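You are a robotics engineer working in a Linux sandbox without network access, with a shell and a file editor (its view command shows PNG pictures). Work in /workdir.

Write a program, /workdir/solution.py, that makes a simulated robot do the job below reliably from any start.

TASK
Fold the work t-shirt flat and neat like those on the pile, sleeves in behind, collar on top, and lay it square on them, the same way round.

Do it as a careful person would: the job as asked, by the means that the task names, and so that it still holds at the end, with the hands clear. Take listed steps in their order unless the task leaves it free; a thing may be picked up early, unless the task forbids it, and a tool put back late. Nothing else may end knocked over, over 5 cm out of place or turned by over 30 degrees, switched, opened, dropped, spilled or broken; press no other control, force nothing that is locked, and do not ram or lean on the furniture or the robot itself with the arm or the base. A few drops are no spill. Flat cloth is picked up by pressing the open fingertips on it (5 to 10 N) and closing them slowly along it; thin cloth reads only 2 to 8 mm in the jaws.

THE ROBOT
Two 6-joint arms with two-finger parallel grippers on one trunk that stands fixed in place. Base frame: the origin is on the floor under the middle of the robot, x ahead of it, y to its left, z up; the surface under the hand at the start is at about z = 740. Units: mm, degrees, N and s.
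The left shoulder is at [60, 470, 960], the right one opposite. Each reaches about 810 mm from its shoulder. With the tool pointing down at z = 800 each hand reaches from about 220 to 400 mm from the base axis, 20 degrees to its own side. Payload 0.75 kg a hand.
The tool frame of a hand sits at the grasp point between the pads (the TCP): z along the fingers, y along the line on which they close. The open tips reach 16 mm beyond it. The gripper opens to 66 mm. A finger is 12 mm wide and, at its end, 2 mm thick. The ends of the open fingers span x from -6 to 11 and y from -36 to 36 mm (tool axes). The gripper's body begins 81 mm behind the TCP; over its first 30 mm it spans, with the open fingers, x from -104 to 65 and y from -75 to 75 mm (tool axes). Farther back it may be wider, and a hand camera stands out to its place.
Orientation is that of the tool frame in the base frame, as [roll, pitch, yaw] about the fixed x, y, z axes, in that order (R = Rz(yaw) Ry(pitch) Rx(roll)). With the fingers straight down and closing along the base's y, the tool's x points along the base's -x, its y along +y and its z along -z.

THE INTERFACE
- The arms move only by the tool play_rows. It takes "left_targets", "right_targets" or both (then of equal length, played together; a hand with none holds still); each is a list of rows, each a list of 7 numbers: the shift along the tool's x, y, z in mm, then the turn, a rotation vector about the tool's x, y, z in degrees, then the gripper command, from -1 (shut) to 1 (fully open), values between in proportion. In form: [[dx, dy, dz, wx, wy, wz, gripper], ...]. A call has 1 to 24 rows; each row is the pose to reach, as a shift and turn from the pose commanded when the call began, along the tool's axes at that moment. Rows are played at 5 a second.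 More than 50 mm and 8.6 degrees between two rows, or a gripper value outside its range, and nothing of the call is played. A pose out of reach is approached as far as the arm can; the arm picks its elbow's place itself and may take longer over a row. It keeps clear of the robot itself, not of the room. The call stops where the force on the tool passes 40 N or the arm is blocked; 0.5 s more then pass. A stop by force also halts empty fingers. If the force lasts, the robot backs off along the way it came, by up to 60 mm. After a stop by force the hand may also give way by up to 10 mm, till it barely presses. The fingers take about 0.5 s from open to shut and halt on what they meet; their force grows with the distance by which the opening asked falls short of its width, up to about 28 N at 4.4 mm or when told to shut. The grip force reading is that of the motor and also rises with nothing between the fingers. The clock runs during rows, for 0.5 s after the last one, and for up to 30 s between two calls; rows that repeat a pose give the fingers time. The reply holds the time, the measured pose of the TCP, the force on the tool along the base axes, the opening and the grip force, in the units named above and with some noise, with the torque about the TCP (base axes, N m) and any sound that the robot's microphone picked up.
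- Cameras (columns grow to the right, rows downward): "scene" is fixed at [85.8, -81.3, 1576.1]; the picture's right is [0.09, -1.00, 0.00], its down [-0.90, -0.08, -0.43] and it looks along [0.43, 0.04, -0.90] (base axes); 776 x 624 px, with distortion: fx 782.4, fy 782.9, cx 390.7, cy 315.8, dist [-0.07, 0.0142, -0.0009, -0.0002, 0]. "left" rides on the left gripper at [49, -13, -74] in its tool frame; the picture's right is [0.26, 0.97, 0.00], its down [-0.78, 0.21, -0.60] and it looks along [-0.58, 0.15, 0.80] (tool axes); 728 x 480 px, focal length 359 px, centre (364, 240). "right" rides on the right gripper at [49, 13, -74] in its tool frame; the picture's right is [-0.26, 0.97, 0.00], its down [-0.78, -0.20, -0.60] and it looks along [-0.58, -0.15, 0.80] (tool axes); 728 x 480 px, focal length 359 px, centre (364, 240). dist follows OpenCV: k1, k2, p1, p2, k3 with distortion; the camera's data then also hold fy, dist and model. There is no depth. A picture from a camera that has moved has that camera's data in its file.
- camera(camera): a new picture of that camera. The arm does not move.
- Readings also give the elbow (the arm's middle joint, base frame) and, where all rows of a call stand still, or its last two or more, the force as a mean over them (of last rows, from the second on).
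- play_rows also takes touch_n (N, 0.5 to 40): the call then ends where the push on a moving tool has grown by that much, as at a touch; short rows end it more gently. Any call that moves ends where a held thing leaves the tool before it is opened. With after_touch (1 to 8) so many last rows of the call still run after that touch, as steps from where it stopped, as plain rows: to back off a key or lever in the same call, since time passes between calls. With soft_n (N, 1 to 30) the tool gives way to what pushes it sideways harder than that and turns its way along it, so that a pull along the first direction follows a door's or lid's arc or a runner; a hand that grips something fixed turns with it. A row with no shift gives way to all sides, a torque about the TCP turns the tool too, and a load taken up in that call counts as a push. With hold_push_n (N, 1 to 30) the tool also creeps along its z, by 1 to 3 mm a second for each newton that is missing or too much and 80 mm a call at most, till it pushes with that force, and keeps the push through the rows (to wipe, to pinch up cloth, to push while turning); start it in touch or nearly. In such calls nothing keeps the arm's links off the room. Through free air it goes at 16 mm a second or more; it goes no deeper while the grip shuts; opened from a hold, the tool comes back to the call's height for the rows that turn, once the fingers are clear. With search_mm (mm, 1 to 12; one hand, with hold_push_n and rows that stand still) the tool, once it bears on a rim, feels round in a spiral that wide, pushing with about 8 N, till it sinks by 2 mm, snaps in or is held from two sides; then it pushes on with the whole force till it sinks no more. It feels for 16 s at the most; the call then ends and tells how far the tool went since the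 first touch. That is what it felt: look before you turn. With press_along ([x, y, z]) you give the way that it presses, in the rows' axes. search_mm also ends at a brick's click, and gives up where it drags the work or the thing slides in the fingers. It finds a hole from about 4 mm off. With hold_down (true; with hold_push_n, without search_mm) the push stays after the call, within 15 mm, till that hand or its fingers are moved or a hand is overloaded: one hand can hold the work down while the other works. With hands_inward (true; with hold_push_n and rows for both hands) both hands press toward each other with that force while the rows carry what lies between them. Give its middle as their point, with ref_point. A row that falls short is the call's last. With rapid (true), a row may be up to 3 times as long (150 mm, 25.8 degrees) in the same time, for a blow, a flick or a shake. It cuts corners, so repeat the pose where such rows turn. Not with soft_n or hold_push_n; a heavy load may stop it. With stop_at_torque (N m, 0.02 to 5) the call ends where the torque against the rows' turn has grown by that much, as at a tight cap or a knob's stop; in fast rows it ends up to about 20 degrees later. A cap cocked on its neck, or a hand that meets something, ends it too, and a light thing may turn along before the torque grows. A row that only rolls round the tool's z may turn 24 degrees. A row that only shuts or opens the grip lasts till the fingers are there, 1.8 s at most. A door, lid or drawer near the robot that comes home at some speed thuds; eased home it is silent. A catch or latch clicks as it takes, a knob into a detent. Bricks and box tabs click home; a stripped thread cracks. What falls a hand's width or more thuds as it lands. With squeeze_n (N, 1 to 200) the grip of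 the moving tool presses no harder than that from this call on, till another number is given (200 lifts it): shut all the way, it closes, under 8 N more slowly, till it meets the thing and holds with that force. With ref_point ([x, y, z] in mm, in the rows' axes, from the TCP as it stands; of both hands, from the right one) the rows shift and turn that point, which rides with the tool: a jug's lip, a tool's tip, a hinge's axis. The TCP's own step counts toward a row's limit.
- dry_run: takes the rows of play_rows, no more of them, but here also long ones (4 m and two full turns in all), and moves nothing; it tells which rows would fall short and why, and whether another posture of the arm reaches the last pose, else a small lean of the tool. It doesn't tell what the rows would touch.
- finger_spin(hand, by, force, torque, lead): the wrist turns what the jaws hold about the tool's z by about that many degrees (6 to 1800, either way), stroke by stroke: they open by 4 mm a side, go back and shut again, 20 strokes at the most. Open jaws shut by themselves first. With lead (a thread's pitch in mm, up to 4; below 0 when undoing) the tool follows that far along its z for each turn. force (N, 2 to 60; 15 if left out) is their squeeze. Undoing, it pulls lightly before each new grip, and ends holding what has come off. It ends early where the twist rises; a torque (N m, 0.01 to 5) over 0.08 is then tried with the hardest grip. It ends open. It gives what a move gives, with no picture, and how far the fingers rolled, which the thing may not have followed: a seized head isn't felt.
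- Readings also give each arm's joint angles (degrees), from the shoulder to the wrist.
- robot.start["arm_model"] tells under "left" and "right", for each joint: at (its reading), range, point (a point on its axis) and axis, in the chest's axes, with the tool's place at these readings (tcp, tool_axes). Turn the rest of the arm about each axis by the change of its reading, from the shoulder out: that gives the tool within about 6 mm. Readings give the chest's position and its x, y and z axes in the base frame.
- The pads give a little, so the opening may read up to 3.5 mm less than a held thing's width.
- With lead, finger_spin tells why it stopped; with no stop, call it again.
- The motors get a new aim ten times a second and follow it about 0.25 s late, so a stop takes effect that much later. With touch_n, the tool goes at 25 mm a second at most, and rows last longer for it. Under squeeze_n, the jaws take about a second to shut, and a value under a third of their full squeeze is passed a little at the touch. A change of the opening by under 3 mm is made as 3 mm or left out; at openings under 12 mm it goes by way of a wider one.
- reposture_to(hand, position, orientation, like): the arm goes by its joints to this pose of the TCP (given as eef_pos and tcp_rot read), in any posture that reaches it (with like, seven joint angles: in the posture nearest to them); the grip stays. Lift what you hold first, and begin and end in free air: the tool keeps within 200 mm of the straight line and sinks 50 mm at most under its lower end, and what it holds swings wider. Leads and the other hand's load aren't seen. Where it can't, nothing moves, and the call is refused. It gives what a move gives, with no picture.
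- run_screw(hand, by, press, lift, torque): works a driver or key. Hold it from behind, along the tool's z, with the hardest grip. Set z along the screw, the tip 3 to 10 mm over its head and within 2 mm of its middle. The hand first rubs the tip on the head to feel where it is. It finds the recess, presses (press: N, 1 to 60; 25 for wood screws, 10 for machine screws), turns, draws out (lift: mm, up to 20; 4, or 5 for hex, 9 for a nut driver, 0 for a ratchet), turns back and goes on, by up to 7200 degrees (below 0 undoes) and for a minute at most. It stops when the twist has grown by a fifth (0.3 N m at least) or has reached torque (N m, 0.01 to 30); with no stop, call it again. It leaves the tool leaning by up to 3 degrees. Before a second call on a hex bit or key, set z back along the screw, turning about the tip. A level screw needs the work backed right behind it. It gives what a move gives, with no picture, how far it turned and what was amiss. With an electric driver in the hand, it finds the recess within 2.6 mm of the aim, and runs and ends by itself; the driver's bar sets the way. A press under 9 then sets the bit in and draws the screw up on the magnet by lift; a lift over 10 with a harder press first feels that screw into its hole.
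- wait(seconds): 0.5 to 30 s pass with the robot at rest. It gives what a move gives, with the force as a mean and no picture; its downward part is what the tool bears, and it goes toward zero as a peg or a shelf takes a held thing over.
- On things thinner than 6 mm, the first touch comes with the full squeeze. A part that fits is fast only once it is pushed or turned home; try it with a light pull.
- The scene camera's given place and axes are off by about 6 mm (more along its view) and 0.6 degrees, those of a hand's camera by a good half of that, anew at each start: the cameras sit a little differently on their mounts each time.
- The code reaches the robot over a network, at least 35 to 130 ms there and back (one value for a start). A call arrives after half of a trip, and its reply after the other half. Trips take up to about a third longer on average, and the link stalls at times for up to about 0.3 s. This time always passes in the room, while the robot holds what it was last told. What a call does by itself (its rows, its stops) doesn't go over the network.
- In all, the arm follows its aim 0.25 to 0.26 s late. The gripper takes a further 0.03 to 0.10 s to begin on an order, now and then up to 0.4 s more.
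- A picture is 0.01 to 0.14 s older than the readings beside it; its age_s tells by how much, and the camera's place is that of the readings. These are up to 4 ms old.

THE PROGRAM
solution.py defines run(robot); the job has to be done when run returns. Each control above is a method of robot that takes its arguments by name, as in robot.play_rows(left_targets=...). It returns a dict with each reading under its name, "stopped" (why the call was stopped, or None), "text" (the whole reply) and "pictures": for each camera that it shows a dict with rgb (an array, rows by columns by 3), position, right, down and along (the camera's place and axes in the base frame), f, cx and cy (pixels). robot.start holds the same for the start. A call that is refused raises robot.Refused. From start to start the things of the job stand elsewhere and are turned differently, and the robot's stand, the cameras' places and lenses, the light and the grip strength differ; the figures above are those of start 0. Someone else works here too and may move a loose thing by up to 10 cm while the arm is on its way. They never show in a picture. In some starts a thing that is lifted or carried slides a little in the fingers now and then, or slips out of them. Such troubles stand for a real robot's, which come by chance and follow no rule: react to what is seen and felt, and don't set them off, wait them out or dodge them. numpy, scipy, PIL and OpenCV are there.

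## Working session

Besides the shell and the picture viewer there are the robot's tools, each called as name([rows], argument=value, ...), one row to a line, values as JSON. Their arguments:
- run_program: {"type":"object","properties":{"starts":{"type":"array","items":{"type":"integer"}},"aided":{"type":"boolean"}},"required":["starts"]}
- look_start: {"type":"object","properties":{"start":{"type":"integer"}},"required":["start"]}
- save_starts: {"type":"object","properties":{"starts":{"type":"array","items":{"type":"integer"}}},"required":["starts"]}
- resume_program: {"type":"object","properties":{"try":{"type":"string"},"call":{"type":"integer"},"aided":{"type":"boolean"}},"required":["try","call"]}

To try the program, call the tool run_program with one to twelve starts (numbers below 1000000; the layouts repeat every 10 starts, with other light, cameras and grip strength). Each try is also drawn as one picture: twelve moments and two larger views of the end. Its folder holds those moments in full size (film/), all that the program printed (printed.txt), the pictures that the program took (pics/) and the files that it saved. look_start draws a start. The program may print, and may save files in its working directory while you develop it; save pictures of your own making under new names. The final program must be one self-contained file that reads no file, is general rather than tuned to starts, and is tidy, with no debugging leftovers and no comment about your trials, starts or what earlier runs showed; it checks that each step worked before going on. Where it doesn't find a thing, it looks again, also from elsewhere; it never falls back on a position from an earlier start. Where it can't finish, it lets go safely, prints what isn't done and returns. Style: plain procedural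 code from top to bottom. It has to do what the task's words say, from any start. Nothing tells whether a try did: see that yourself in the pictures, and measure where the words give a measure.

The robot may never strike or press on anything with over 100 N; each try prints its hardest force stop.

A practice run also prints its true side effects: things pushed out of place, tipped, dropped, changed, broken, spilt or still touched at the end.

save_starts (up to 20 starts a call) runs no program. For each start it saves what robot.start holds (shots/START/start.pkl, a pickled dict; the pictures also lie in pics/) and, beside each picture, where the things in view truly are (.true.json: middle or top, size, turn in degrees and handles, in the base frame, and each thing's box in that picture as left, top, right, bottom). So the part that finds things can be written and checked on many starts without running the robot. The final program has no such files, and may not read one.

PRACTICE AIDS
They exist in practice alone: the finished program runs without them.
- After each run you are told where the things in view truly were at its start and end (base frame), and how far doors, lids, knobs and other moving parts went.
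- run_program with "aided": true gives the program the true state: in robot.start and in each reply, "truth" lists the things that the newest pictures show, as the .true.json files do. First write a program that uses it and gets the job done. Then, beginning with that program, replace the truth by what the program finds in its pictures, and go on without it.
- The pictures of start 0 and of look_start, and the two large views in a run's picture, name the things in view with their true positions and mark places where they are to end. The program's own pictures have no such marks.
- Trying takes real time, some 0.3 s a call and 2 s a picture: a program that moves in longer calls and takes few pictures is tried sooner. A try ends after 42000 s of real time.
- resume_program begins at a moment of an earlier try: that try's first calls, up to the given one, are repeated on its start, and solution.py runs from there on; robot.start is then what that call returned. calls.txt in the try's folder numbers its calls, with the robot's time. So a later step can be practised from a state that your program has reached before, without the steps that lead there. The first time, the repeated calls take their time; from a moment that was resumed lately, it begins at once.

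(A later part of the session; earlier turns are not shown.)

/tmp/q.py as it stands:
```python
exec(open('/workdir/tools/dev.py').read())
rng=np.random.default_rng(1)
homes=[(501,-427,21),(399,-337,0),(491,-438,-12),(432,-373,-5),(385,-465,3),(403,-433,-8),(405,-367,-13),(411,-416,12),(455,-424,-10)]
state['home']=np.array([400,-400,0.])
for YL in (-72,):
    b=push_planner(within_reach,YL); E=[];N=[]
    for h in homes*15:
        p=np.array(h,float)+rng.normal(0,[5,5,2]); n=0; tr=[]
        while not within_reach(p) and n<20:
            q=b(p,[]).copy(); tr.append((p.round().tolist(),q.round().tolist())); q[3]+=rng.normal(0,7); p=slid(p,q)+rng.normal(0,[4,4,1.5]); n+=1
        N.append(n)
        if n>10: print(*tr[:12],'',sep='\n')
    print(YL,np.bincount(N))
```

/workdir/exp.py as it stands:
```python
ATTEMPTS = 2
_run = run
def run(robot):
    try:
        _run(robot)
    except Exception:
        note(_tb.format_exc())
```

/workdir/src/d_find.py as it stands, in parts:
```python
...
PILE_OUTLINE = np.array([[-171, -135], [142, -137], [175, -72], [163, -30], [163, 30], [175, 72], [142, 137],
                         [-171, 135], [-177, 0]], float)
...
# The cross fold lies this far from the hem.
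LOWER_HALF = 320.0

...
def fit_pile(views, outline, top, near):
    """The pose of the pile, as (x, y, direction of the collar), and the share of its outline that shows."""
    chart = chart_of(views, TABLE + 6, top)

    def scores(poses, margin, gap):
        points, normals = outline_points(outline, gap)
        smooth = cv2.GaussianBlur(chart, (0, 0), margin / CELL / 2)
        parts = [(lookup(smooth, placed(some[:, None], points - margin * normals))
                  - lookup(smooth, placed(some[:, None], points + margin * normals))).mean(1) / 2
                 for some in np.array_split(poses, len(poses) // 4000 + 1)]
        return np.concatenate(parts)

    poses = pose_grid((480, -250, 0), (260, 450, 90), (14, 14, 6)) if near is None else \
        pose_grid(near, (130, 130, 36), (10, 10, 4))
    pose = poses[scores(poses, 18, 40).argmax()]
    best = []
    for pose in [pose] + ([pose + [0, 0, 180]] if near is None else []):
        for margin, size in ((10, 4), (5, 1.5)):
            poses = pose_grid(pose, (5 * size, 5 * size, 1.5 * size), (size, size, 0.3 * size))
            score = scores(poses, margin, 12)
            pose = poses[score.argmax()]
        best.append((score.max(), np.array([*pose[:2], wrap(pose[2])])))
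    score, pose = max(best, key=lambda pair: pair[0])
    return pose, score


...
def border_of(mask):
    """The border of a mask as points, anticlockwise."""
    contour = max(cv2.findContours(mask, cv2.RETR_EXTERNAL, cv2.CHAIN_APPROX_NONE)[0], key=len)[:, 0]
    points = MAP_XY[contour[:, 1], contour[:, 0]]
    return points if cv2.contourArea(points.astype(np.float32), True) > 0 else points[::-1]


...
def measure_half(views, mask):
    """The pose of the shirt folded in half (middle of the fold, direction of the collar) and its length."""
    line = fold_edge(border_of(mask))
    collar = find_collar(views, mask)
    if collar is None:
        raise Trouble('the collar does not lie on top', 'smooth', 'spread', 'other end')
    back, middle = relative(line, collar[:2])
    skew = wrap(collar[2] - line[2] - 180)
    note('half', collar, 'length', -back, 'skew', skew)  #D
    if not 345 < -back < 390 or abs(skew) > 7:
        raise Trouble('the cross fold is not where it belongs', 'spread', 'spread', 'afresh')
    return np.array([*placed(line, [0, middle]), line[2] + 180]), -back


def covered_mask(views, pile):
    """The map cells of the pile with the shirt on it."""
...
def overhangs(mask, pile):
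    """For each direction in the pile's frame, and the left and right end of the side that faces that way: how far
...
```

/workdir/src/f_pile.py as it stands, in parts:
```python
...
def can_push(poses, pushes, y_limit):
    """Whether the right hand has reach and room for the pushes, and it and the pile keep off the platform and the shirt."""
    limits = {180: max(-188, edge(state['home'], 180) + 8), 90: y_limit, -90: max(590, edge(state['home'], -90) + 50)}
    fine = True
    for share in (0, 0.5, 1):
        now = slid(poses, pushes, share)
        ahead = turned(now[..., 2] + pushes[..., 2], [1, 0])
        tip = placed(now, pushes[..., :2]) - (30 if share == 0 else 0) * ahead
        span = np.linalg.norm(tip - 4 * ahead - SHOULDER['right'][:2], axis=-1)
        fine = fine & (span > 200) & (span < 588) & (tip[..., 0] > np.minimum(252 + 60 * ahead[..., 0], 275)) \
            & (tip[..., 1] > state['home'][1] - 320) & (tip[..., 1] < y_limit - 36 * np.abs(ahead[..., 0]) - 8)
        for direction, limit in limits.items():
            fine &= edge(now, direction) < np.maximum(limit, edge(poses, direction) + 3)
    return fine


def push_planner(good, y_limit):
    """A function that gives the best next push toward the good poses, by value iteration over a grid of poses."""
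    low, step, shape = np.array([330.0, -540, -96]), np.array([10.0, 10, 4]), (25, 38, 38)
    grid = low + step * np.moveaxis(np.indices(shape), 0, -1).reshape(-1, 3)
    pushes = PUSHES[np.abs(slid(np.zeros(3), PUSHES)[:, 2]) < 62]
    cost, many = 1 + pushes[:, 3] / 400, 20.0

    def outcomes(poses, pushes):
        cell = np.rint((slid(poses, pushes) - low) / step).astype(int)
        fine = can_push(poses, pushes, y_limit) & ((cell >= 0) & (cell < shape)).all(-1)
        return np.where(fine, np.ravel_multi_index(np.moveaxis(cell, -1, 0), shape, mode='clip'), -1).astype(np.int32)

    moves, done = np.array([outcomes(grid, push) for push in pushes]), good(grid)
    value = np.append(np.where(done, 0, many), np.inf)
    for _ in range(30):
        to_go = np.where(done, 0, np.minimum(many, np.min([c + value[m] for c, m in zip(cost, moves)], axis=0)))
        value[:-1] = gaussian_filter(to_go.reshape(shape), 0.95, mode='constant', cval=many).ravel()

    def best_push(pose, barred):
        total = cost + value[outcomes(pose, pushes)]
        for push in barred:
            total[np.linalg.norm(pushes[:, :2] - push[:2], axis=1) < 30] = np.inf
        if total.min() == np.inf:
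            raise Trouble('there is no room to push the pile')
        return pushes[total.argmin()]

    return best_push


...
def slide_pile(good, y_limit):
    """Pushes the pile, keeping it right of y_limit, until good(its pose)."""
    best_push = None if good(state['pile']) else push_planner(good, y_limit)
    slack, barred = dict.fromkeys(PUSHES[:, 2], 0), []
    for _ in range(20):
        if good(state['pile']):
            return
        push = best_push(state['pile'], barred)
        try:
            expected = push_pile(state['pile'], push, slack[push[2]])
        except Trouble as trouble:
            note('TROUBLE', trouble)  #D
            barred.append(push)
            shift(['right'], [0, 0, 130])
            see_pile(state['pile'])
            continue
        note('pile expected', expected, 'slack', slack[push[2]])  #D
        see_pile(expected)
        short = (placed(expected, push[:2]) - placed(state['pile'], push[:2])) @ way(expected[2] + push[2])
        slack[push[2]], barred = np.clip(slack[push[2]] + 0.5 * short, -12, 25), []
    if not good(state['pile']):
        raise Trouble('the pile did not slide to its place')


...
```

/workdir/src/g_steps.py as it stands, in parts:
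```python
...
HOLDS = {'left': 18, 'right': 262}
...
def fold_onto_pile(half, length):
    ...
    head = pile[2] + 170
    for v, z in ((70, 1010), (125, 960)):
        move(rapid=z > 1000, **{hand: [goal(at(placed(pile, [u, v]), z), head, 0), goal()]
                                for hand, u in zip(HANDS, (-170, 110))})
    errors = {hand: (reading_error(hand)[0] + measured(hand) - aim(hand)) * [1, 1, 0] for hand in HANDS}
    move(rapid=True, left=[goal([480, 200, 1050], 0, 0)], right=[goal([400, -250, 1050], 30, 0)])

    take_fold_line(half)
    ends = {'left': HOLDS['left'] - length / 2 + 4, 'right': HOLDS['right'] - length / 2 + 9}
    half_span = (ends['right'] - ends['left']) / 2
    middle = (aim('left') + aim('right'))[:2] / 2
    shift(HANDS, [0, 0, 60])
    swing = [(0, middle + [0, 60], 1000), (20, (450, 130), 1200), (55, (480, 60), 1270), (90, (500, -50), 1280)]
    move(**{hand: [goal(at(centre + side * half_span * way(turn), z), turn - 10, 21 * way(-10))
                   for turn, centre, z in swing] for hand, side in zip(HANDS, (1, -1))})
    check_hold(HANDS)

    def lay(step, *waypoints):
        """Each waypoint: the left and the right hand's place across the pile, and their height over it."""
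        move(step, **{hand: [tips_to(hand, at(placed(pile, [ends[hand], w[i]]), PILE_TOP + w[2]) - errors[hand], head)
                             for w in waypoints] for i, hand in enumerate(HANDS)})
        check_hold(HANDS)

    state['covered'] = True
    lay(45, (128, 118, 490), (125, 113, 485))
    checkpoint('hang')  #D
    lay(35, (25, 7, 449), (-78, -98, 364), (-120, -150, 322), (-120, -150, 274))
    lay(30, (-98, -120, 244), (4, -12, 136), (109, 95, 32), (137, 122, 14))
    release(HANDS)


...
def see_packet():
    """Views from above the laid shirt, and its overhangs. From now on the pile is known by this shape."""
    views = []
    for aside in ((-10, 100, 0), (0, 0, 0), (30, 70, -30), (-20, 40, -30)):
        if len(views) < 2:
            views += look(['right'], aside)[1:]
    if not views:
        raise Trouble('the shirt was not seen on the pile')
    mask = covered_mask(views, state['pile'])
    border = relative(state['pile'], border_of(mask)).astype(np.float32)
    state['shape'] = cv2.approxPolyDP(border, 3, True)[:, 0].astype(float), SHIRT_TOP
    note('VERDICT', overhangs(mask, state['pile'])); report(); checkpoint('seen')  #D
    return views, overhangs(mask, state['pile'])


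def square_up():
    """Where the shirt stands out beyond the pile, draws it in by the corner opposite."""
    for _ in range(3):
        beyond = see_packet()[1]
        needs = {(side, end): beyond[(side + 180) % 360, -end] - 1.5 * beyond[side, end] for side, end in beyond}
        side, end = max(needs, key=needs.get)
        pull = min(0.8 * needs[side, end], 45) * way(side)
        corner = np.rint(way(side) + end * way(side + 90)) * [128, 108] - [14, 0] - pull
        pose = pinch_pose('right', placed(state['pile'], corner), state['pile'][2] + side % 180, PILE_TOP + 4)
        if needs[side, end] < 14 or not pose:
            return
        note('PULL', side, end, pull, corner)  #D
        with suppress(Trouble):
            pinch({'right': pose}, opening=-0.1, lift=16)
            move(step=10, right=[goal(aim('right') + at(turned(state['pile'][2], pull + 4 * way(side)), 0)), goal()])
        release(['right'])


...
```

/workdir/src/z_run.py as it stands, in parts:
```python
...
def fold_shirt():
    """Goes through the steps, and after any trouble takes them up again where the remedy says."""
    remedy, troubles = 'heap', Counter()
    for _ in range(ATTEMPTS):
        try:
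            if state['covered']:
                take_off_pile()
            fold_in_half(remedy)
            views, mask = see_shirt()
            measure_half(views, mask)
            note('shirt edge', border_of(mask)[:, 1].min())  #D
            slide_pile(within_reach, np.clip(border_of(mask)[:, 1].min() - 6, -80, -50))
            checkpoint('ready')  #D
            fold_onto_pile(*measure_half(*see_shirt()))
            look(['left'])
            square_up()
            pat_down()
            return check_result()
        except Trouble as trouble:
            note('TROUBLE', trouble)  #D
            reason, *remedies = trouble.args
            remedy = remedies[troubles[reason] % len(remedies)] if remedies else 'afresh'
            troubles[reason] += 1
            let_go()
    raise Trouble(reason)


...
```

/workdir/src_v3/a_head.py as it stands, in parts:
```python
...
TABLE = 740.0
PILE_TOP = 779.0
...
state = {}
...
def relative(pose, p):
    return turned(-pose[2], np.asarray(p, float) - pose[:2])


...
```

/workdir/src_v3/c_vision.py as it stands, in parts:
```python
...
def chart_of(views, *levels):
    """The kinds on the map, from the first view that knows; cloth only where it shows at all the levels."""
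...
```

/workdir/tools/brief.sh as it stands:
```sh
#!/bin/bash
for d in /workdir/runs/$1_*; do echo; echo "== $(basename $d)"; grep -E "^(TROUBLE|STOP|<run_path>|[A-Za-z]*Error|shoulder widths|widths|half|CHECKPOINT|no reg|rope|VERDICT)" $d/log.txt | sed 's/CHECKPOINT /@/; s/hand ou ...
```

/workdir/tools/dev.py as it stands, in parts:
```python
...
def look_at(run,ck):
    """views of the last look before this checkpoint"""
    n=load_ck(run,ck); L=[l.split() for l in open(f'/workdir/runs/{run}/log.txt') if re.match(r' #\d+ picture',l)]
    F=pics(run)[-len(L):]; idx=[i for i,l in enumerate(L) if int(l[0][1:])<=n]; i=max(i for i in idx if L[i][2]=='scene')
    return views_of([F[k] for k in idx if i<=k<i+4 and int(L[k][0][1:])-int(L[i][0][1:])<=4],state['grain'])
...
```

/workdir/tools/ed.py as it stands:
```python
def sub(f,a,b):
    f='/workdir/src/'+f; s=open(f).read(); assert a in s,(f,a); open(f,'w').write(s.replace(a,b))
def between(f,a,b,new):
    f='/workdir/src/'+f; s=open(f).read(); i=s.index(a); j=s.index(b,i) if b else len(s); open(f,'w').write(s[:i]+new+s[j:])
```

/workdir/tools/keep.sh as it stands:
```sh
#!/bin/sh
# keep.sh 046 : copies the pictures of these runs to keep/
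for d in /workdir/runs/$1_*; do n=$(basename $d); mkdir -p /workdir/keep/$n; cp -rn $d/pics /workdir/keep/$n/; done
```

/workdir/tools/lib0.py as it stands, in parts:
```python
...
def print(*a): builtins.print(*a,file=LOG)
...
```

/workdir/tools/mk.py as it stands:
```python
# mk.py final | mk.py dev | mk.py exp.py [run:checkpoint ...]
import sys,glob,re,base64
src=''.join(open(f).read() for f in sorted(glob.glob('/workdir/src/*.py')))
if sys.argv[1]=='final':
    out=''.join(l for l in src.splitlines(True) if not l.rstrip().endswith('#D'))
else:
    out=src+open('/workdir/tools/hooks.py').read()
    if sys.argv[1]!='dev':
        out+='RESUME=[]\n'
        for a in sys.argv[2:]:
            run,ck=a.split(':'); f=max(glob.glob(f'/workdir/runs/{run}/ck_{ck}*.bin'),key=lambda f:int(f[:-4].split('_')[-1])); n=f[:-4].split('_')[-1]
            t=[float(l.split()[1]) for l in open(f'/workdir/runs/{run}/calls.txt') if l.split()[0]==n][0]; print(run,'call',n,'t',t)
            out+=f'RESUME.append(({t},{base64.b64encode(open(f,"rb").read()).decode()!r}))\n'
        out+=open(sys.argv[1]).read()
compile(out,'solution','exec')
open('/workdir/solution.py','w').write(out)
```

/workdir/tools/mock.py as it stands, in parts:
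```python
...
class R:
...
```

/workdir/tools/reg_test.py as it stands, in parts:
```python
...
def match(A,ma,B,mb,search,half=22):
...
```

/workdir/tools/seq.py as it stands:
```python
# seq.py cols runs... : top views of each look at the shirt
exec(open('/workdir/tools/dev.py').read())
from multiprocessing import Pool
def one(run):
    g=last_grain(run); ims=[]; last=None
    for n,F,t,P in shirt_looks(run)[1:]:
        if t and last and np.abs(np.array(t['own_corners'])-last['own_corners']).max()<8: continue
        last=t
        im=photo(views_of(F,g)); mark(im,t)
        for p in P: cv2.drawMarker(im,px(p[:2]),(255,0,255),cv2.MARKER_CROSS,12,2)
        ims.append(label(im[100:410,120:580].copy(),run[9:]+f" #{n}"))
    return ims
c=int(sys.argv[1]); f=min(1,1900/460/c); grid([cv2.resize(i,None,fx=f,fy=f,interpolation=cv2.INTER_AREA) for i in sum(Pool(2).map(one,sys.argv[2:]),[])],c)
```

```bash
cd /workdir && cat > /tmp/e.py <<'EOF'
exec(open('/workdir/tools/ed.py').read())
sub('f_pile.py','max(-188, edge','max(-178, edge')
sub('f_pile.py','for _ in range(20):\n        if good','for _ in range(30):\n        if good')
sub('z_run.py',"np.clip(border_of(mask)[:, 1].min() - 6, -80, -50)","np.clip(border_of(mask)[:, 1].min() + 2, -72, -55)")
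sub('d_find.py','LOWER_HALF = 320.0','LOWER_HALF = 318.0')
sub('d_find.py','345 < -back < 390','347 < -back < 392')
sub('g_steps.py','''    lay(35, (25, 7, 449), (-78, -98, 364), (-120, -150, 322), (-120, -150, 274))
    lay(30, (-98, -120, 244), (4, -12, 136), (109, 95, 32), (137, 122, 14))
''','''    lay(35, (25, 7, 450), (-74, -94, 362), (-116, -146, 316), (-116, -146, 269))
    lay(30, (-93, -115, 240), (8, -8, 135), (112, 98, 32), (140, 125, 14))
''')
EOF
python3 /tmp/e.py; python3 /tmp/q.py | tail -1; cat > /tmp/p.py <<'EOF'
exec(open('/workdir/tools/dev.py').read())
for run in ['055_start76','055_start79','055_start81','054_start72','054_start70','054_start75','054_start78']:
    V=look_at(run,'ready'); P,s=fit_pile(V,PILE_OUTLINE,PILE_TOP,state['pile']); P2,s2=fit_pile(V[::-1],PILE_OUTLINE,PILE_TOP,state['pile']); print(run,P,round(s,2),relative(P,P2[:2]),round(P2[2]-P[2],1),round(s2,2),[int(v) for k,v in overhangs(covered_mask(V[-1:],P),P).items()])
EOF
python3 /tmp/p.py; sed -i 's/ATTEMPTS = 2/ATTEMPTS = 1/' exp.py; python3 tools/mk.py exp.py && python3 tools/t_mock.py 050_start49 | grep -E -A12 "fold ends|widths" | cut -c1-250 | head -60
```

```text
-72 [ 0  3 24 40 33 14 12  1  4  1  2  0  0  0  0  0  1]
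055_start76 [ 442.5 -307.2  -59. ] 0.72 [4.7 0.1] 0.0 0.79 [3, 4, 59, 0, 0, 79, 2, 0]
055_start79 [ 438.2 -318.   -59.5] 0.73 [ 0.5 -2.1] -0.5 0.86 [0, 0, 0, 0, 0, 0, 1, 0]
055_start81 [ 458.3 -293.9  -51.6] 0.71 [ 6.2 -4.3] 1.7 0.67 [10, 10, 79, 0, 0, 79, 4, 8]
054_start72 [ 466.7 -305.7  -57.1] 0.64 [-2.  -2.2] 1.2 0.69 [0, 0, 46, 0, 0, 66, 2, 9]
054_start70 [ 439.2 -307.6  -57.2] 0.79 [ 3.8 -2.4] 0.5 0.86 [2, 2, 44, 0, 0, 67, 1, 5]
054_start75 [ 442.1 -318.1  -53.7] 0.81 [5.6 0.9] -0.5 0.81 [3, 3, 0, 0, 0, 78, 2, 1]
054_start78 [ 467.  -305.4  -50.5] 0.67 [ 4.4 -1.7] -1.2 0.76 [6, 1, 0, 0, 0, 0, 6, 3]
fold ends {'left': (array([370., 330.]), np.float64(-90.00000000000001)), 'right': (array([370., -80.]), np.float64(89.99999999999999))} {'left': (array([370., 330., 756.]), np.float64(-90.00000000000001), array([-0., -0.])), 'right': (array([370., -
 #77 t119.4 l [370 330 956 -90   0   0] err [0 0 0] F [0 0 0] w 56.1 20
 #77 t119.4 r [370 -80 956  90   0   0] err [0 0 0] F [0 0 0] w 56.1 20
 #78 t120.7 l [370 330 906 -90   0   0] err [0 0 0] F [0 0 0] w 56.1 20
 #78 t120.7 r [370 -80 906  90   0   0] err [0 0 0] F [0 0 0] w 56.1 20
 #79 t122.0 l [370 330 791 -90   0   0] err [0 0 0] F [0 0 0] w 56.1 20
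 #79 t122.0 r [370 -80 791  90   0   0] err [0 0 0] F [0 0 0] w 56.1 20
 #80 t123.3 l [370 330 758 -90   0   0] err [0 0 0] F [0 0 0] w 56.1 20
 #80 t123.3 r [370 -80 758  90   0   0] err [0 0 0] F [0 0 0] w 56.1 20
 #81 t124.0 l [370 330 755 -90   0   0] err [0 0 1] F [0 0 0] w 56.1 20
 #81 t124.0 r [370 -80 751  90   0   0] err [0 0 5] F [0 0 0] w 56.1 20
 #82 t124.7 l [370 330 752 -90   0   0] err [0 0 4] F [0 0 0] w 56.1 20
 #82 t124.7 r [370 -80 745  90   0   0] err [ 0  0 11] F [0 0 0] w 56.1 20
--
widths 6 6
 #90 t134.3 l [ 203  437 1171  -90    0    0] err [0 0 0] F [0 0 0] w 6 20
 #90 t134.3 r [ 202   14 1170   90    5   17] err [0 0 0] F [0 0 0] w 6 20
 #91 t137.8 l [592 437 774 -90   0   0] err [0 0 0] F [0 0 0] w 6 20
 #91 t137.8 r [585  12 770  90  29  26] err [0 0 0] F [0 0 0] w 6 20
 #92 t139.5 l [592 437 894 -90   0   0] err [0 0 0] F [0 0 0] w 66.0 20
 #92 t139.5 r [585  12 890  90  29  26] err [0 0 0] F [0 0 0] w 66.0 20
 #93 t143.4 l [ 380  260 1320  135   33  -22] err [0 0 0] F [0 0 0] w 66.0 20
 #93 t143.4 r [ 400 -420 1330 -160   38    6] err [0 0 0] F [0 0 0] w 66.0 20
 #94 t147.5 l [ 405 -126 1010  111   20  -35] err [0 0 0] F [0 0 0] w 66.0 20
 #94 t147.5 r [ 562 -358 1010  114    0    0] err [0 0 0] F [0 0 0] w 66.0 20
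 #95 t148.6 l [451 -95 960 114  20 -29] err [0 0 0] F [0 0 0] w 66.0 20
 #95 t148.6 r [ 607 -327  960  114    1    0] err [0 0 0] F [0 0 0] w 66.0 20
--
widths 6 6 {'left': (array([574.9,  58.6, 754.3]), np.float64(-13.0), array([26.3, -6.1])), 'right': (array([332.4,  58. , 754.9]), np.float64(-9.999999999999993), array([20.7, -3.6]))}
 #106 t161.9 l [576  58 807 -13  26  -6] err [0 0 0] F [0 0 0] w 6 20
 #106 t161.9 r [334  58 808 -10  21  -4] err [0 0 0] F [0 0 0] w 6 20
 #107 t166.8 l [ 500   74 1280   80   51  -31] err [0 0 0] F [0 0 0] w 6 20
 #107 t166.8 r [ 500 -174 1280   80   47   14] err [0 0 0] F [0 0 0] w 6 20
 #108 t169.1 l [ 443  -85 1268  114   44  -63] err [0 0 0] F [0 0 0] w 6 20
 #108 t169.1 r [ 570 -314 1275  114   45   14] err [0 0 0] F [0 0 0] w 6 20
CHECKPOINT hang 108
 #109 t172.0 l [ 249 -220 1058   96   14  -52] err [0 0 0] F [0 0 0] w 6 20
 #109 t172.0 r [ 367 -456 1064  114    0    0] err [0 0 0] F [0 0 0] w 6 20
 #110 t175.3 l [461 -84 807 114  15 -21] err [0 0 0] F [0 0 0] w 6 20
 #110 t175.3 r [ 591 -304  809  114    0    0] err [0 0 0] F [0 0 0] w 6 20
 #111 t177.0 l [461 -84 927 114  18 -25] err [0 0 0] F [0 0 0] w 66.0 20
```

```bash
cd /workdir && cat > /tmp/e.py <<'EOF'
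exec(open('/workdir/tools/ed.py').read())
sub('d_find.py','chart = chart_of(views, TABLE + 6, top)','chart = chart_of(views[::-1], TABLE + 6, top)')
sub('g_steps.py',"- length / 2 + 4, 'right': HOLDS['right'] - length / 2 + 9}","- length / 2, 'right': HOLDS['right'] - length / 2 + 5}")
sub('g_steps.py',"needs[side, end] < 14","needs[side, end] < 10")
EOF
python3 /tmp/e.py; python3 tools/mk.py exp.py; cat > /tmp/m.py <<'EOF'
import sys; sys.argv=['', '055_start81']
exec(open('/workdir/tools/mock.py').read().split("G['run'](R())")[0])
import pickle,zlib,re
run='055_start81'
lines=open(f'/workdir/runs/{run}/log.txt').read().split('\n'); L=[l.split() for l in lines if re.match(r' #\d+ picture',l)]
A=sorted(glob.glob(f'/workdir/keep/{run}/pics/*.png'))[-len(L):]
for l,f in zip(L,A):
    if l[0] in ('#174','#175','#176'): F[l[2]]=[f]
r=R(); G['begin'](r); S=G['state']; d=pickle.loads(zlib.decompress(open(f'/workdir/runs/{run}/ck_patted_176.bin','rb').read()))
S.update(grain=d['grain'].astype(np.float32)/30,pile=d['pile'],change=d['change'],home=d['home'],room=np.full((450,900),999),covered=True); G['report']=lambda:0
G['square_up'](); G['pat_down']()
try: G['check_result']()
except G['Trouble'] as t: print(t)
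G['take_off_pile']()
print(open('/tmp/log.txt').read()[:2500])
EOF
python3 /tmp/m.py | cut -c1-250
```

```text
the shirt does not lie square on the pile
 #1 t2.7 r [ 390 -320 1330 -144   35   16] err [0 0 0] F [0 0 0] w 66.0 20
 #2 picture scene
 #3 picture right
 #4 t4.0 r [ 400 -420 1330 -160   38    6] err [0 0 0] F [0 0 0] w 66.0 20
 #5 picture scene
 #6 picture right
VERDICT {(0, 1): np.float64(14.599999999999998), (0, -1): np.float64(11.6), (90, 1): np.float64(13.0), (90, -1): np.float64(8.0), (180, 1): np.float64(38.0), (180, -1): np.float64(12.0), (270, 1): np.float64(15.0), (270, -1): np.float64(23.0)}
CHECKPOINT seen 6
PULL 0 -1 [16.5  0. ] [  97.5 -108. ]
 #7 t5.9 r [ 433 -436  999  -52    0    0] err [0 0 0] F [0 0 0] w 29.7 20
 #8 t7.2 r [ 433 -436  949  -52    0    0] err [0 0 0] F [0 0 0] w 29.7 20
 #9 t8.5 r [ 433 -436  834  -52    0    0] err [0 0 0] F [0 0 0] w 29.7 20
 #10 t9.8 r [ 433 -436  801  -52    0    0] err [0 0 0] F [0 0 0] w 29.7 20
 #11 t10.5 r [ 433 -436  797  -52    0    0] err [0 0 0] F [0 0 0] w 29.7 20
 #12 t11.2 r [ 433 -436  793  -52    0    0] err [0 0 0] F [0 0 0] w 29.7 20
 #13 t11.9 r [ 433 -436  790  -52    0    0] err [0 0 0] F [0 0 0] w 29.7 20
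 #14 t12.6 r [ 433 -436  786  -52    0    0] err [0 0 0] F [0 0 0] w 29.7 20
 #15 t13.3 r [ 433 -436  782  -52    0    0] err [0 0 0] F [0 0 0] w 29.7 20
 #16 t14.0 r [ 433 -436  778  -52    0    0] err [0 0 0] F [0 0 0] w 29.7 20
 #17 t14.7 r [ 433 -436  774  -52    0    0] err [0 0 0] F [0 0 0] w 29.7 20
pinch right miss [  0.    0.  -24.6]
 #18 t17.0 r [ 434 -437  774  -52    0    0] err [0 0 0] F [0 0 0] w 6 20
 #19 t17.7 r [ 434 -437  790  -52    0    0] err [0 0 0] F [0 0 0] w 6 20
 #20 t19.0 r [ 447 -453  790  -52    0    0] err [0 0 0] F [0 0 0] w 6 20
 #21 t20.7 r [ 447 -453  910  -52    0    0] err [0 0 0] F [0 0 0] w 66.0 20
 #22 t22.8 r [ 390 -320 1330 -144   35   16] err [0 0 0] F [0 0 0] w 66.0 20
 #23 picture scene
 #24 picture right
 #25 t24.1 r [ 400 -420 1330 -160   38    6] err [0 0 0] F [0 0 0] w 66.0 20
 #26 picture scene
 #27 picture right
VERDICT {(0, 1): np.float64(14.599999999999998), (0, -1): np.float64(11.6), (90, 1): np.float64(13.0), (90, -1): np.float64(8.0), (180, 1): np.float64(38.0), (180, -1): np.float64(12.0), (270, 1): np.float64(15.0), (270, -1): np.float64(23.0)}
CHECKPOINT seen 27
PULL 0 -1 [16.5  0. ] [  97.5 -108. ]
 #28 t26.0 r [ 433 -436  999  -52    0    0] err [0 0 0] F [0 0 0] w 29.7 20
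 #29 t27.3 r [ 433 -436  949  -52    0    0] err [0 0 0] F [0 0 0] w 29.7 20
 #30 t28.6 r [ 433 -436  834  -52    0    0] err [0 0 0] F [0 0 0] w 29.7 20
 #31 t29.9 r [ 433 -436  801  -52    0  
```

```bash
cd /workdir && sed -i 's/opening=-0.1, lift=16/opening=-0.1, lift=24/' src/g_steps.py && sed -i "s/note('VERDICT', overhangs(mask, state\['pile'\]))/note('VERDICT', [int(v) for v in overhangs(mask, state['pile']).values()])/" src/g_steps.py && python3 tools/mk.py exp.py
```

```text
(no output)
```

run_program(starts=[84,85,86,87,88,89,90,91,92,93], aided=true)

```text
start 84: the program ran to its end; ended at 218 s after 121 calls; force stops 0; side effects: none; picture: runs/056_start84/film.png
truly, at the start (base frame, mm): work t-shirt middle [444.0, 129.0, 782.0], its own corners (two of the hem, then the upper outer ends) [[434.0, 191.0, 742.0], [358.0, 159.0, 741.0], [460.0, 59.0, 741.0], [382.0, 270.0, 741.0]], the middle of its top edge [471.0, 125.0, 748.0], 13% lying open; folded work shirt middle [452.0, -245.0, 769.0], turned -80.0 degrees; folded work shirt middle [457.0, -244.0, 749.0], turned -82.0 degrees
truly, at the end (base frame, mm): work t-shirt middle [446.0, 229.0, 748.0], its own corners (two of the hem, then the upper outer ends) [[198.0, 77.0, 708.0], [315.0, 476.0, 742.0], [427.0, 463.0, 741.0], [482.0, -66.0, 745.0]], the middle of its top edge [338.0, 161.0, 746.0], 50% lying open
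The shirt is not folded on the pile: the shirt is not folded straight across.

start 85: the program ran to its end; ended at 382 s after 235 calls; force stops 0; side effects: none; picture: runs/056_start85/film.png
truly, at the start (base frame, mm): work t-shirt middle [418.0, -7.0, 782.0], its own corners (two of the hem, then the upper outer ends) [[408.0, 56.0, 742.0], [332.0, 23.0, 741.0], [435.0, -77.0, 741.0], [355.0, 133.0, 741.0]], the middle of its top edge [445.0, -11.0, 748.0], 13% lying open; folded work shirt middle [386.0, -465.0, 769.0], turned -87.0 degrees; folded work shirt middle [391.0, -471.0, 749.0], turned -90.0 degrees
truly, at the end (base frame, mm): work t-shirt middle [380.0, -457.0, 790.0], its own corners (two of the hem, then the upper outer ends) [[526.0, -400.0, 781.0], [509.0, -488.0, 781.0], [426.0, -402.0, 780.0], [408.0, -460.0, 791.0]], the middle of its top edge [570.0, -477.0, 781.0], 30% lying open

start 86: the program ran to its end; ended at 262 s after 152 calls; force stops 0; side effects: none; picture: runs/056_start86/film.png
truly, at the start (base frame, mm): work t-shirt middle [414.0, -26.0, 782.0], its own corners (two of the hem, then the upper outer ends) [[418.0, 37.0, 742.0], [336.0, 22.0, 741.0], [415.0, -99.0, 741.0], [384.0, 124.0, 741.0]], the middle of its top edge [440.0, -36.0, 746.0], 13% lying open; folded work shirt middle [403.0, -433.0, 769.0], turned -98.0 degrees; folded work shirt middle [407.0, -444.0, 749.0], turned -101.0 degrees
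truly, at the end (base frame, mm): work t-shirt middle [430.0, 193.0, 753.0], its own corners (two of the hem, then the upper outer ends) [[377.0, 285.0, 742.0], [535.0, 535.0, 752.0], [247.0, 295.0, 741.0], [654.0, -108.0, 763.0]], the middle of its top edge [316.0, -20.0, 742.0], 50% lying open; folded work shirt middle [403.0, -433.0, 769.0], turned -98.0 degrees; folded work shirt middle [407.0, -444.0, 749.0], turned -101.0 degrees
The shirt is not folded on the pile: the shirt did not fall open.

start 87: the program ran to its end; ended at 349 s after 199 calls; force stops 0; side effects: none; picture: runs/056_start87/film.png
truly, at the start (base frame, mm): work t-shirt middle [376.0, 81.0, 782.0], its own corners (two of the hem, then the upper outer ends) [[364.0, 143.0, 742.0], [289.0, 108.0, 741.0], [395.0, 12.0, 741.0], [310.0, 220.0, 741.0]], the middle of its top edge [404.0, 78.0, 748.0], 13% lying open; folded work shirt middle [405.0, -367.0, 769.0], turned -103.0 degrees; folded work shirt middle [407.0, -373.0, 749.0], turned -105.0 degrees
truly, at the end (base frame, mm): work t-shirt middle [375.0, -361.0, 790.0], its own corners (two of the hem, then the upper outer ends) [[538.0, -360.0, 781.0], [484.0, -440.0, 781.0], [390.0, -323.0, 782.0], [443.0, -416.0, 786.0]], the middle of its top edge [547.0, -420.0, 781.0], 30% lying open

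start 88: the program ran to its end; ended at 366 s after 228 calls; force stops 0; side effects: none; picture: runs/056_start88/film.png
truly, at the start (base frame, mm): work t-shirt middle [394.0, -4.0, 782.0], its own corners (two of the hem, then the upper outer ends) [[388.0, 59.0, 742.0], [310.0, 31.0, 741.0], [407.0, -75.0, 741.0], [340.0, 140.0, 741.0]], the middle of its top edge [421.0, -9.0, 748.0], 13% lying open; folded work shirt middle [411.0, -416.0, 769.0], turned -78.0 degrees; folded work shirt middle [416.0, -417.0, 749.0], turned -81.0 degrees
truly, at the end (base frame, mm): work t-shirt middle [367.0, -447.0, 790.0], its own corners (two of the hem, then the upper outer ends) [[497.0, -365.0, 781.0], [458.0, -443.0, 781.0], [375.0, -397.0, 780.0], [394.0, -450.0, 790.0]], the middle of its top edge [561.0, -427.0, 781.0], 30% lying open
The shirt is not folded on the pile: the shirt does not lie square on the pile.

start 89: the program ran to its end; ended at 267 s after 155 calls; force stops 0; side effects: none; picture: runs/056_start89/film.png
truly, at the start (base frame, mm): work t-shirt middle [478.0, 14.0, 782.0], its own corners (two of the hem, then the upper outer ends) [[463.0, 76.0, 742.0], [390.0, 38.0, 741.0], [499.0, -55.0, 741.0], [406.0, 150.0, 741.0]], the middle of its top edge [505.0, 12.0, 748.0], 13% lying open; folded work shirt middle [455.0, -424.0, 769.0], turned -100.0 degrees; folded work shirt middle [458.0, -433.0, 749.0], turned -103.0 degrees
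truly, at the end (base frame, mm): work t-shirt middle [335.0, 149.0, 750.0], its own corners (two of the hem, then the upper outer ends) [[644.0, -62.0, 745.0], [591.0, 405.0, 742.0], [254.0, 463.0, 750.0], [205.0, -207.0, 762.0]], the middle of its top edge [286.0, 131.0, 742.0], 64% lying open; folded work shirt middle [455.0, -424.0, 769.0], turned -100.0 degrees; folded work shirt middle [458.0, -433.0, 749.0], turned -103.0 degrees
The shirt is not folded on the pile: the shirt did not fall open.

start 90: the program ran to its end; ended at 391 s after 226 calls; force stops 0; side effects: none; picture: runs/056_start90/film.png
truly, at the start (base frame, mm): work t-shirt middle [479.0, -78.0, 782.0], its own corners (two of the hem, then the upper outer ends) [[448.0, -23.0, 742.0], [388.0, -80.0, 741.0], [519.0, -138.0, 741.0], [373.0, 32.0, 741.0]], the middle of its top edge [506.0, -73.0, 748.0], 13% lying open
truly, at the end (base frame, mm): work t-shirt middle [484.0, -444.0, 789.0], its own corners (two of the hem, then the upper outer ends) [[553.0, -273.0, 781.0], [565.0, -364.0, 781.0], [486.0, -369.0, 780.0], [511.0, -451.0, 788.0]], the middle of its top edge [660.0, -362.0, 781.0], 30% lying open

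start 91: the program ran to its end; ended at 451 s after 268 calls; force stops 0; side effects: none; picture: runs/056_start91/film.png
truly, at the start (base frame, mm): work t-shirt middle [374.0, 172.0, 782.0], its own corners (two of the hem, then the upper outer ends) [[331.0, 218.0, 742.0], [286.0, 149.0, 741.0], [427.0, 123.0, 741.0], [245.0, 254.0, 741.0]], the middle of its top edge [399.0, 183.0, 748.0], 13% lying open; folded work shirt middle [399.0, -268.0, 769.0], turned -80.0 degrees; folded work shirt middle [404.0, -267.0, 749.0], turned -83.0 degrees
truly, at the end (base frame, mm): work t-shirt middle [376.0, -280.0, 788.0], its own corners (two of the hem, then the upper outer ends) [[497.0, -202.0, 783.0], [499.0, -293.0, 781.0], [371.0, -240.0, 780.0], [449.0, -299.0, 783.0]], the middle of its top edge [561.0, -241.0, 781.0], 31% lying open

start 92: the program ran to its end; ended at 499 s after 289 calls; force stops 0; side effects: none; picture: runs/056_start92/film.png
truly, at the start (base frame, mm): work t-shirt middle [353.0, 138.0, 782.0], its own corners (two of the hem, then the upper outer ends) [[338.0, 200.0, 742.0], [265.0, 161.0, 741.0], [375.0, 69.0, 741.0], [280.0, 273.0, 741.0]], the middle of its top edge [380.0, 136.0, 748.0], 13% lying open; folded work shirt middle [399.0, -308.0, 769.0], turned -74.0 degrees; folded work shirt middle [404.0, -314.0, 749.0], turned -76.0 degrees
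truly, at the end (base frame, mm): work t-shirt middle [377.0, -346.0, 789.0], its own corners (two of the hem, then the upper outer ends) [[513.0, -239.0, 781.0], [520.0, -348.0, 781.0], [399.0, -312.0, 780.0], [420.0, -370.0, 788.0]], the middle of its top edge [558.0, -322.0, 781.0], 30% lying open

start 93: the program ran to its end; ended at 349 s after 213 calls; force stops 0; side effects: none; picture: runs/056_start93/film.png
truly, at the start (base frame, mm): work t-shirt middle [439.0, -140.0, 782.0], its own corners (two of the hem, then the upper outer ends) [[433.0, -77.0, 742.0], [355.0, -103.0, 741.0], [450.0, -211.0, 741.0], [388.0, 5.0, 741.0]], the middle of its top edge [466.0, -146.0, 748.0], 13% lying open; folded work shirt middle [491.0, -438.0, 769.0], turned -102.0 degrees; folded work shirt middle [493.0, -444.0, 749.0], turned -105.0 degrees
truly, at the end (base frame, mm): work t-shirt middle [468.0, -430.0, 790.0], its own corners (two of the hem, then the upper outer ends) [[612.0, -400.0, 781.0], [578.0, -494.0, 781.0], [504.0, -402.0, 783.0], [520.0, -470.0, 784.0]], the middle of its top edge [659.0, -474.0, 781.0], 31% lying open
```

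```bash
cd /workdir; tools/keep.sh 056; sed -i 's/|VERDICT)/|VERDICT|PULL|shirt edge)/; s/cut -c1-100/cut -c1-70/' tools/brief.sh; tools/brief.sh 056; python3 tools/seq.py 7 056_start84 056_start86 056_start89 056_start92 056_start91
```

```text
== 056_start84
@unspread 38|rope True 657.07 4.6 2.4|@unspread 55|rope False 664.49 3.5 2.4|widths 2.2 2.7|TROUBLE ('the shirt is not folded straight across', 'spread', 'afresh'|no registration right|@home 121|
== 056_start85
@unspread 28|rope True 657.31 3.6 2.7|@unspread 45|no registration left|rope False 644.1 3.3 2.7|widths 3.3 3.3|half [ 253.   208.  -179.2] length 366.05 skew 0.45|shirt edge -64.0|@ready 116|half [ 253.   208.  -179.2] length 366.17 skew 0.43|widths 7.5 8.1 {'left': (array([594.2,  68.9, 753.9]), np.float64(-12.|@hang 139|VERDICT [12, 6, 18, 10, 5, 0, 7, 2]|@seen 151|PULL 270 -1 [ -0. -11.] [-142.  -97.]|VERDICT [11, 5, 16, 8, 2, 0, 8, 14]|@seen 167|VERDICT [11, 5, 17, 8, 1, 0, 9, 16]|@seen 189|no registration right|no registration right|no registration right|@home 235|
== 056_start86
@unspread 28|rope True 673.09 3.3 3.9|@unspread 45|rope False 596.59 4.0 3.8|@unspread 62|rope True 666.33 2.3 3.7|@unspread 77|rope False 591.2 3.9 3.7|@unspread 95|rope True 651.71 2.9 3.7|@unspread 111|rope False 573.53 5.1 3.6|@unspread 128|rope True 626.48 4.3 3.5|TROUBLE ('the shirt did not fall open', 'other end')|@home 152|
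== 056_start87
@unspread 27|rope True 683.21 3.3 3.0|@unspread 44|rope False 646.63 2.6 3.0|widths 4.0 3.6|half [ 254.   254.  -184.6] length 357.69 skew -3.81|shirt edge -52.0|@ready 122|half [ 254.   254.  -184.6] length 357.68 skew -3.81|widths 7.3 6.3 {'left': (array([586. , 107.2, 754.9]), np.float64(-10.|@hang 145|VERDICT [0, 0, 16, 13, 5, 1, 6, 22]|@seen 157|VERDICT [0, 0, 17, 13, 8, 1, 6, 28]|@seen 179|@home 199|
== 056_start88
@unspread 28|rope True 652.99 3.6 2.4|@unspread 45|rope False 664.63 3.6 2.3|widths 3.3 3.5|half [ 246.   204.  -181.5] length 363.39 skew -0.88|shirt edge -82.0|@ready 112|half [ 246.   204.  -181.5] length 363.49 skew -0.89|widths 6.8 5.0 {'left': (array([582. ,  58.5, 753.9]), np.float64(-10.|@hang 135|VERDICT [0, 0, 20, 4, 48, 9, 15, 16]|@seen 147|PULL 0 -1 [38.4  0. ] [  75.6 -108. ]|VERDICT [1, 0, 20, 1, 33, 6, 10, 25]|@seen 162|PULL 0 -1 [26.4  0. ] [  87.6 -108. ]|VERDICT [2, 6, 15, 0, 21, 5, 8, 33]|@seen 178|PULL 0 -1 [8.9 0. ] [ 105.1 -108. ]|VERDICT [5, 9, 17, 0, 21, 10, 7, 35]|@seen 210|TROUBLE the shirt does not lie square on the pile|@home 228|
== 056_start89
@unspread 28|rope True 602.38 4.2 4.6|@unspread 45|rope False 633.75 4.6 4.4|@unspread 63|rope False 591.79 4.2 4.2|@unspread 81|rope True 639.68 3.6 4.0|@unspread 97|rope False 601.02 4.6 4.0|@unspread 114|rope True 651.77 3.4 2.7|@unspread 130|rope False 595.83 5.2 2.7|TROUBLE ('the shirt did not fall open', 'other end')|@home 155|
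== 056_start90
@unspread 28|rope True 676.08 5.5 3.1|@unspread 45|rope False 619.15 7.0 3.1|widths 3.1 2.7|half [ 245.   216.  -176.2] length 369.26 skew 5.2|shirt edge -50.0|@ready 124|half [ 245.   216.  -176.2] length 369.42 skew 5.18|widths 6.2 5.9 {'left': (array([585.7,  66.2, 754.3]), np.float64(-14.|@hang 147|VERDICT [0, 4, 20, 7, 18, 6, 2, 9]|@seen 159|PULL 0 -1 [8.9 0. ] [ 105.1 -108. ]|VERDICT [0, 10, 19, 3, 18, 6, 2, 10]|@seen 174|VERDICT [0, 10, 20, 4, 15, 10, 3, 13]|@seen 196|@home 226|
== 056_start91
@unspread 38|rope True 606.6 4.3 2.7|@unspread 56|rope False 648.9 3.4 2.7|widths 3.2 2.9|half [ 245.   228.  -183.8] length 370.62 skew -3.93|shirt edge -68.0|no registration right|no registration right|no registration right|STOP None ["right  (row 8: the arm can't take that pose from this post|@ready 129|half [ 245.   228.  -183.8] length 370.74 skew -3.92|widths 5.6 6.4 {'left': (array([591.8,  87.4, 754.6]), np.float64(-12.|@hang 152|VERDICT [15, 0, 20, 14, 29, 1, 5, 14]|@seen 164|PULL 0 -1 [23.8  0. ] [  90.2 -108. ]|VERDICT [16, 0, 19, 13, 20, 0, 1, 21]|@seen 179|PULL 0 -1 [16.4  0. ] [  97.6 -108. ]|VERDICT [16, 1, 19, 13, 12, 0, 0, 25]|@seen 194|PULL 180 -1 [-13.3   0. ] [-128.7  108. ]|VERDICT [14, 1, 19, 15, 12, 7, 0, 28]|@seen 226|no registration right|@home 268|
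== 056_start92
@unspread 38|rope True 627.83 3.4 3.4|@unspread 56|rope False 654.89 1.9 3.4|@unspread 73|rope True 567.7 3.8 3.0|@unspread 89|rope False 600.1 3.0 3.0|@unspread 106|rope False 592.21 3.4 3.0|widths 3.8 3.4|half [ 236.   222.  -178.5] length 352.75 skew 1.15|shirt edge -60.0|@ready 173|half [ 236.   222.  -178.5] length 352.69 skew 1.12|widths 5.3 6.8 {'left': (array([566.1,  82.5, 754.9]), np.float64(-9.5|@hang 196|VERDICT [0, 0, 22, 11, 8, 4, 10, 6]|@seen 208|PULL 270 -1 [ -0.  -11.1] [-142.   -96.9]|VERDICT [0, 0, 21, 6, 10, 5, 12, 11]|@seen 223|PULL 0 -1 [8.6 0. ] [ 105.4 -108. ]|VERDICT [0, 0, 21, 6, 10, 4, 12, 12]|@seen 238|PULL 0 -1 [8.6 0. ] [ 105.4 -108. ]|VERDICT [0, 0, 20, 4, 10, 10, 13, 14]|@seen 269|@home 289|
== 056_start93
@unspread 28|rope True 677.09 3.5 3.2|@unspread 45|no registration left|rope False 665.42 3.5 3.2|@unspread 64|rope False 627.87 4.2 3.2|widths 3.5 3.2|half [ 226.   231.  -181.5] length 365.86 skew -0.64|shirt edge -56.0|@ready 121|half [ 226.   231.  -181.5] length 365.85 skew -0.64|widths 6.4 6.7 {'left': (array([566.1,  84. , 754.9]), np.float64(-10.|@hang 143|VERDICT [1, 0, 20, 9, 28, 10, 16, 12]|@seen 155|PULL 0 -1 [22.4  0. ] [  91.6 -108. ]|VERDICT [3, 9, 14, 4, 18, 8, 14, 20]|@seen 171|VERDICT [3, 8, 17, 5, 18, 9, 14, 23]|@seen 193|@home 213|
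```

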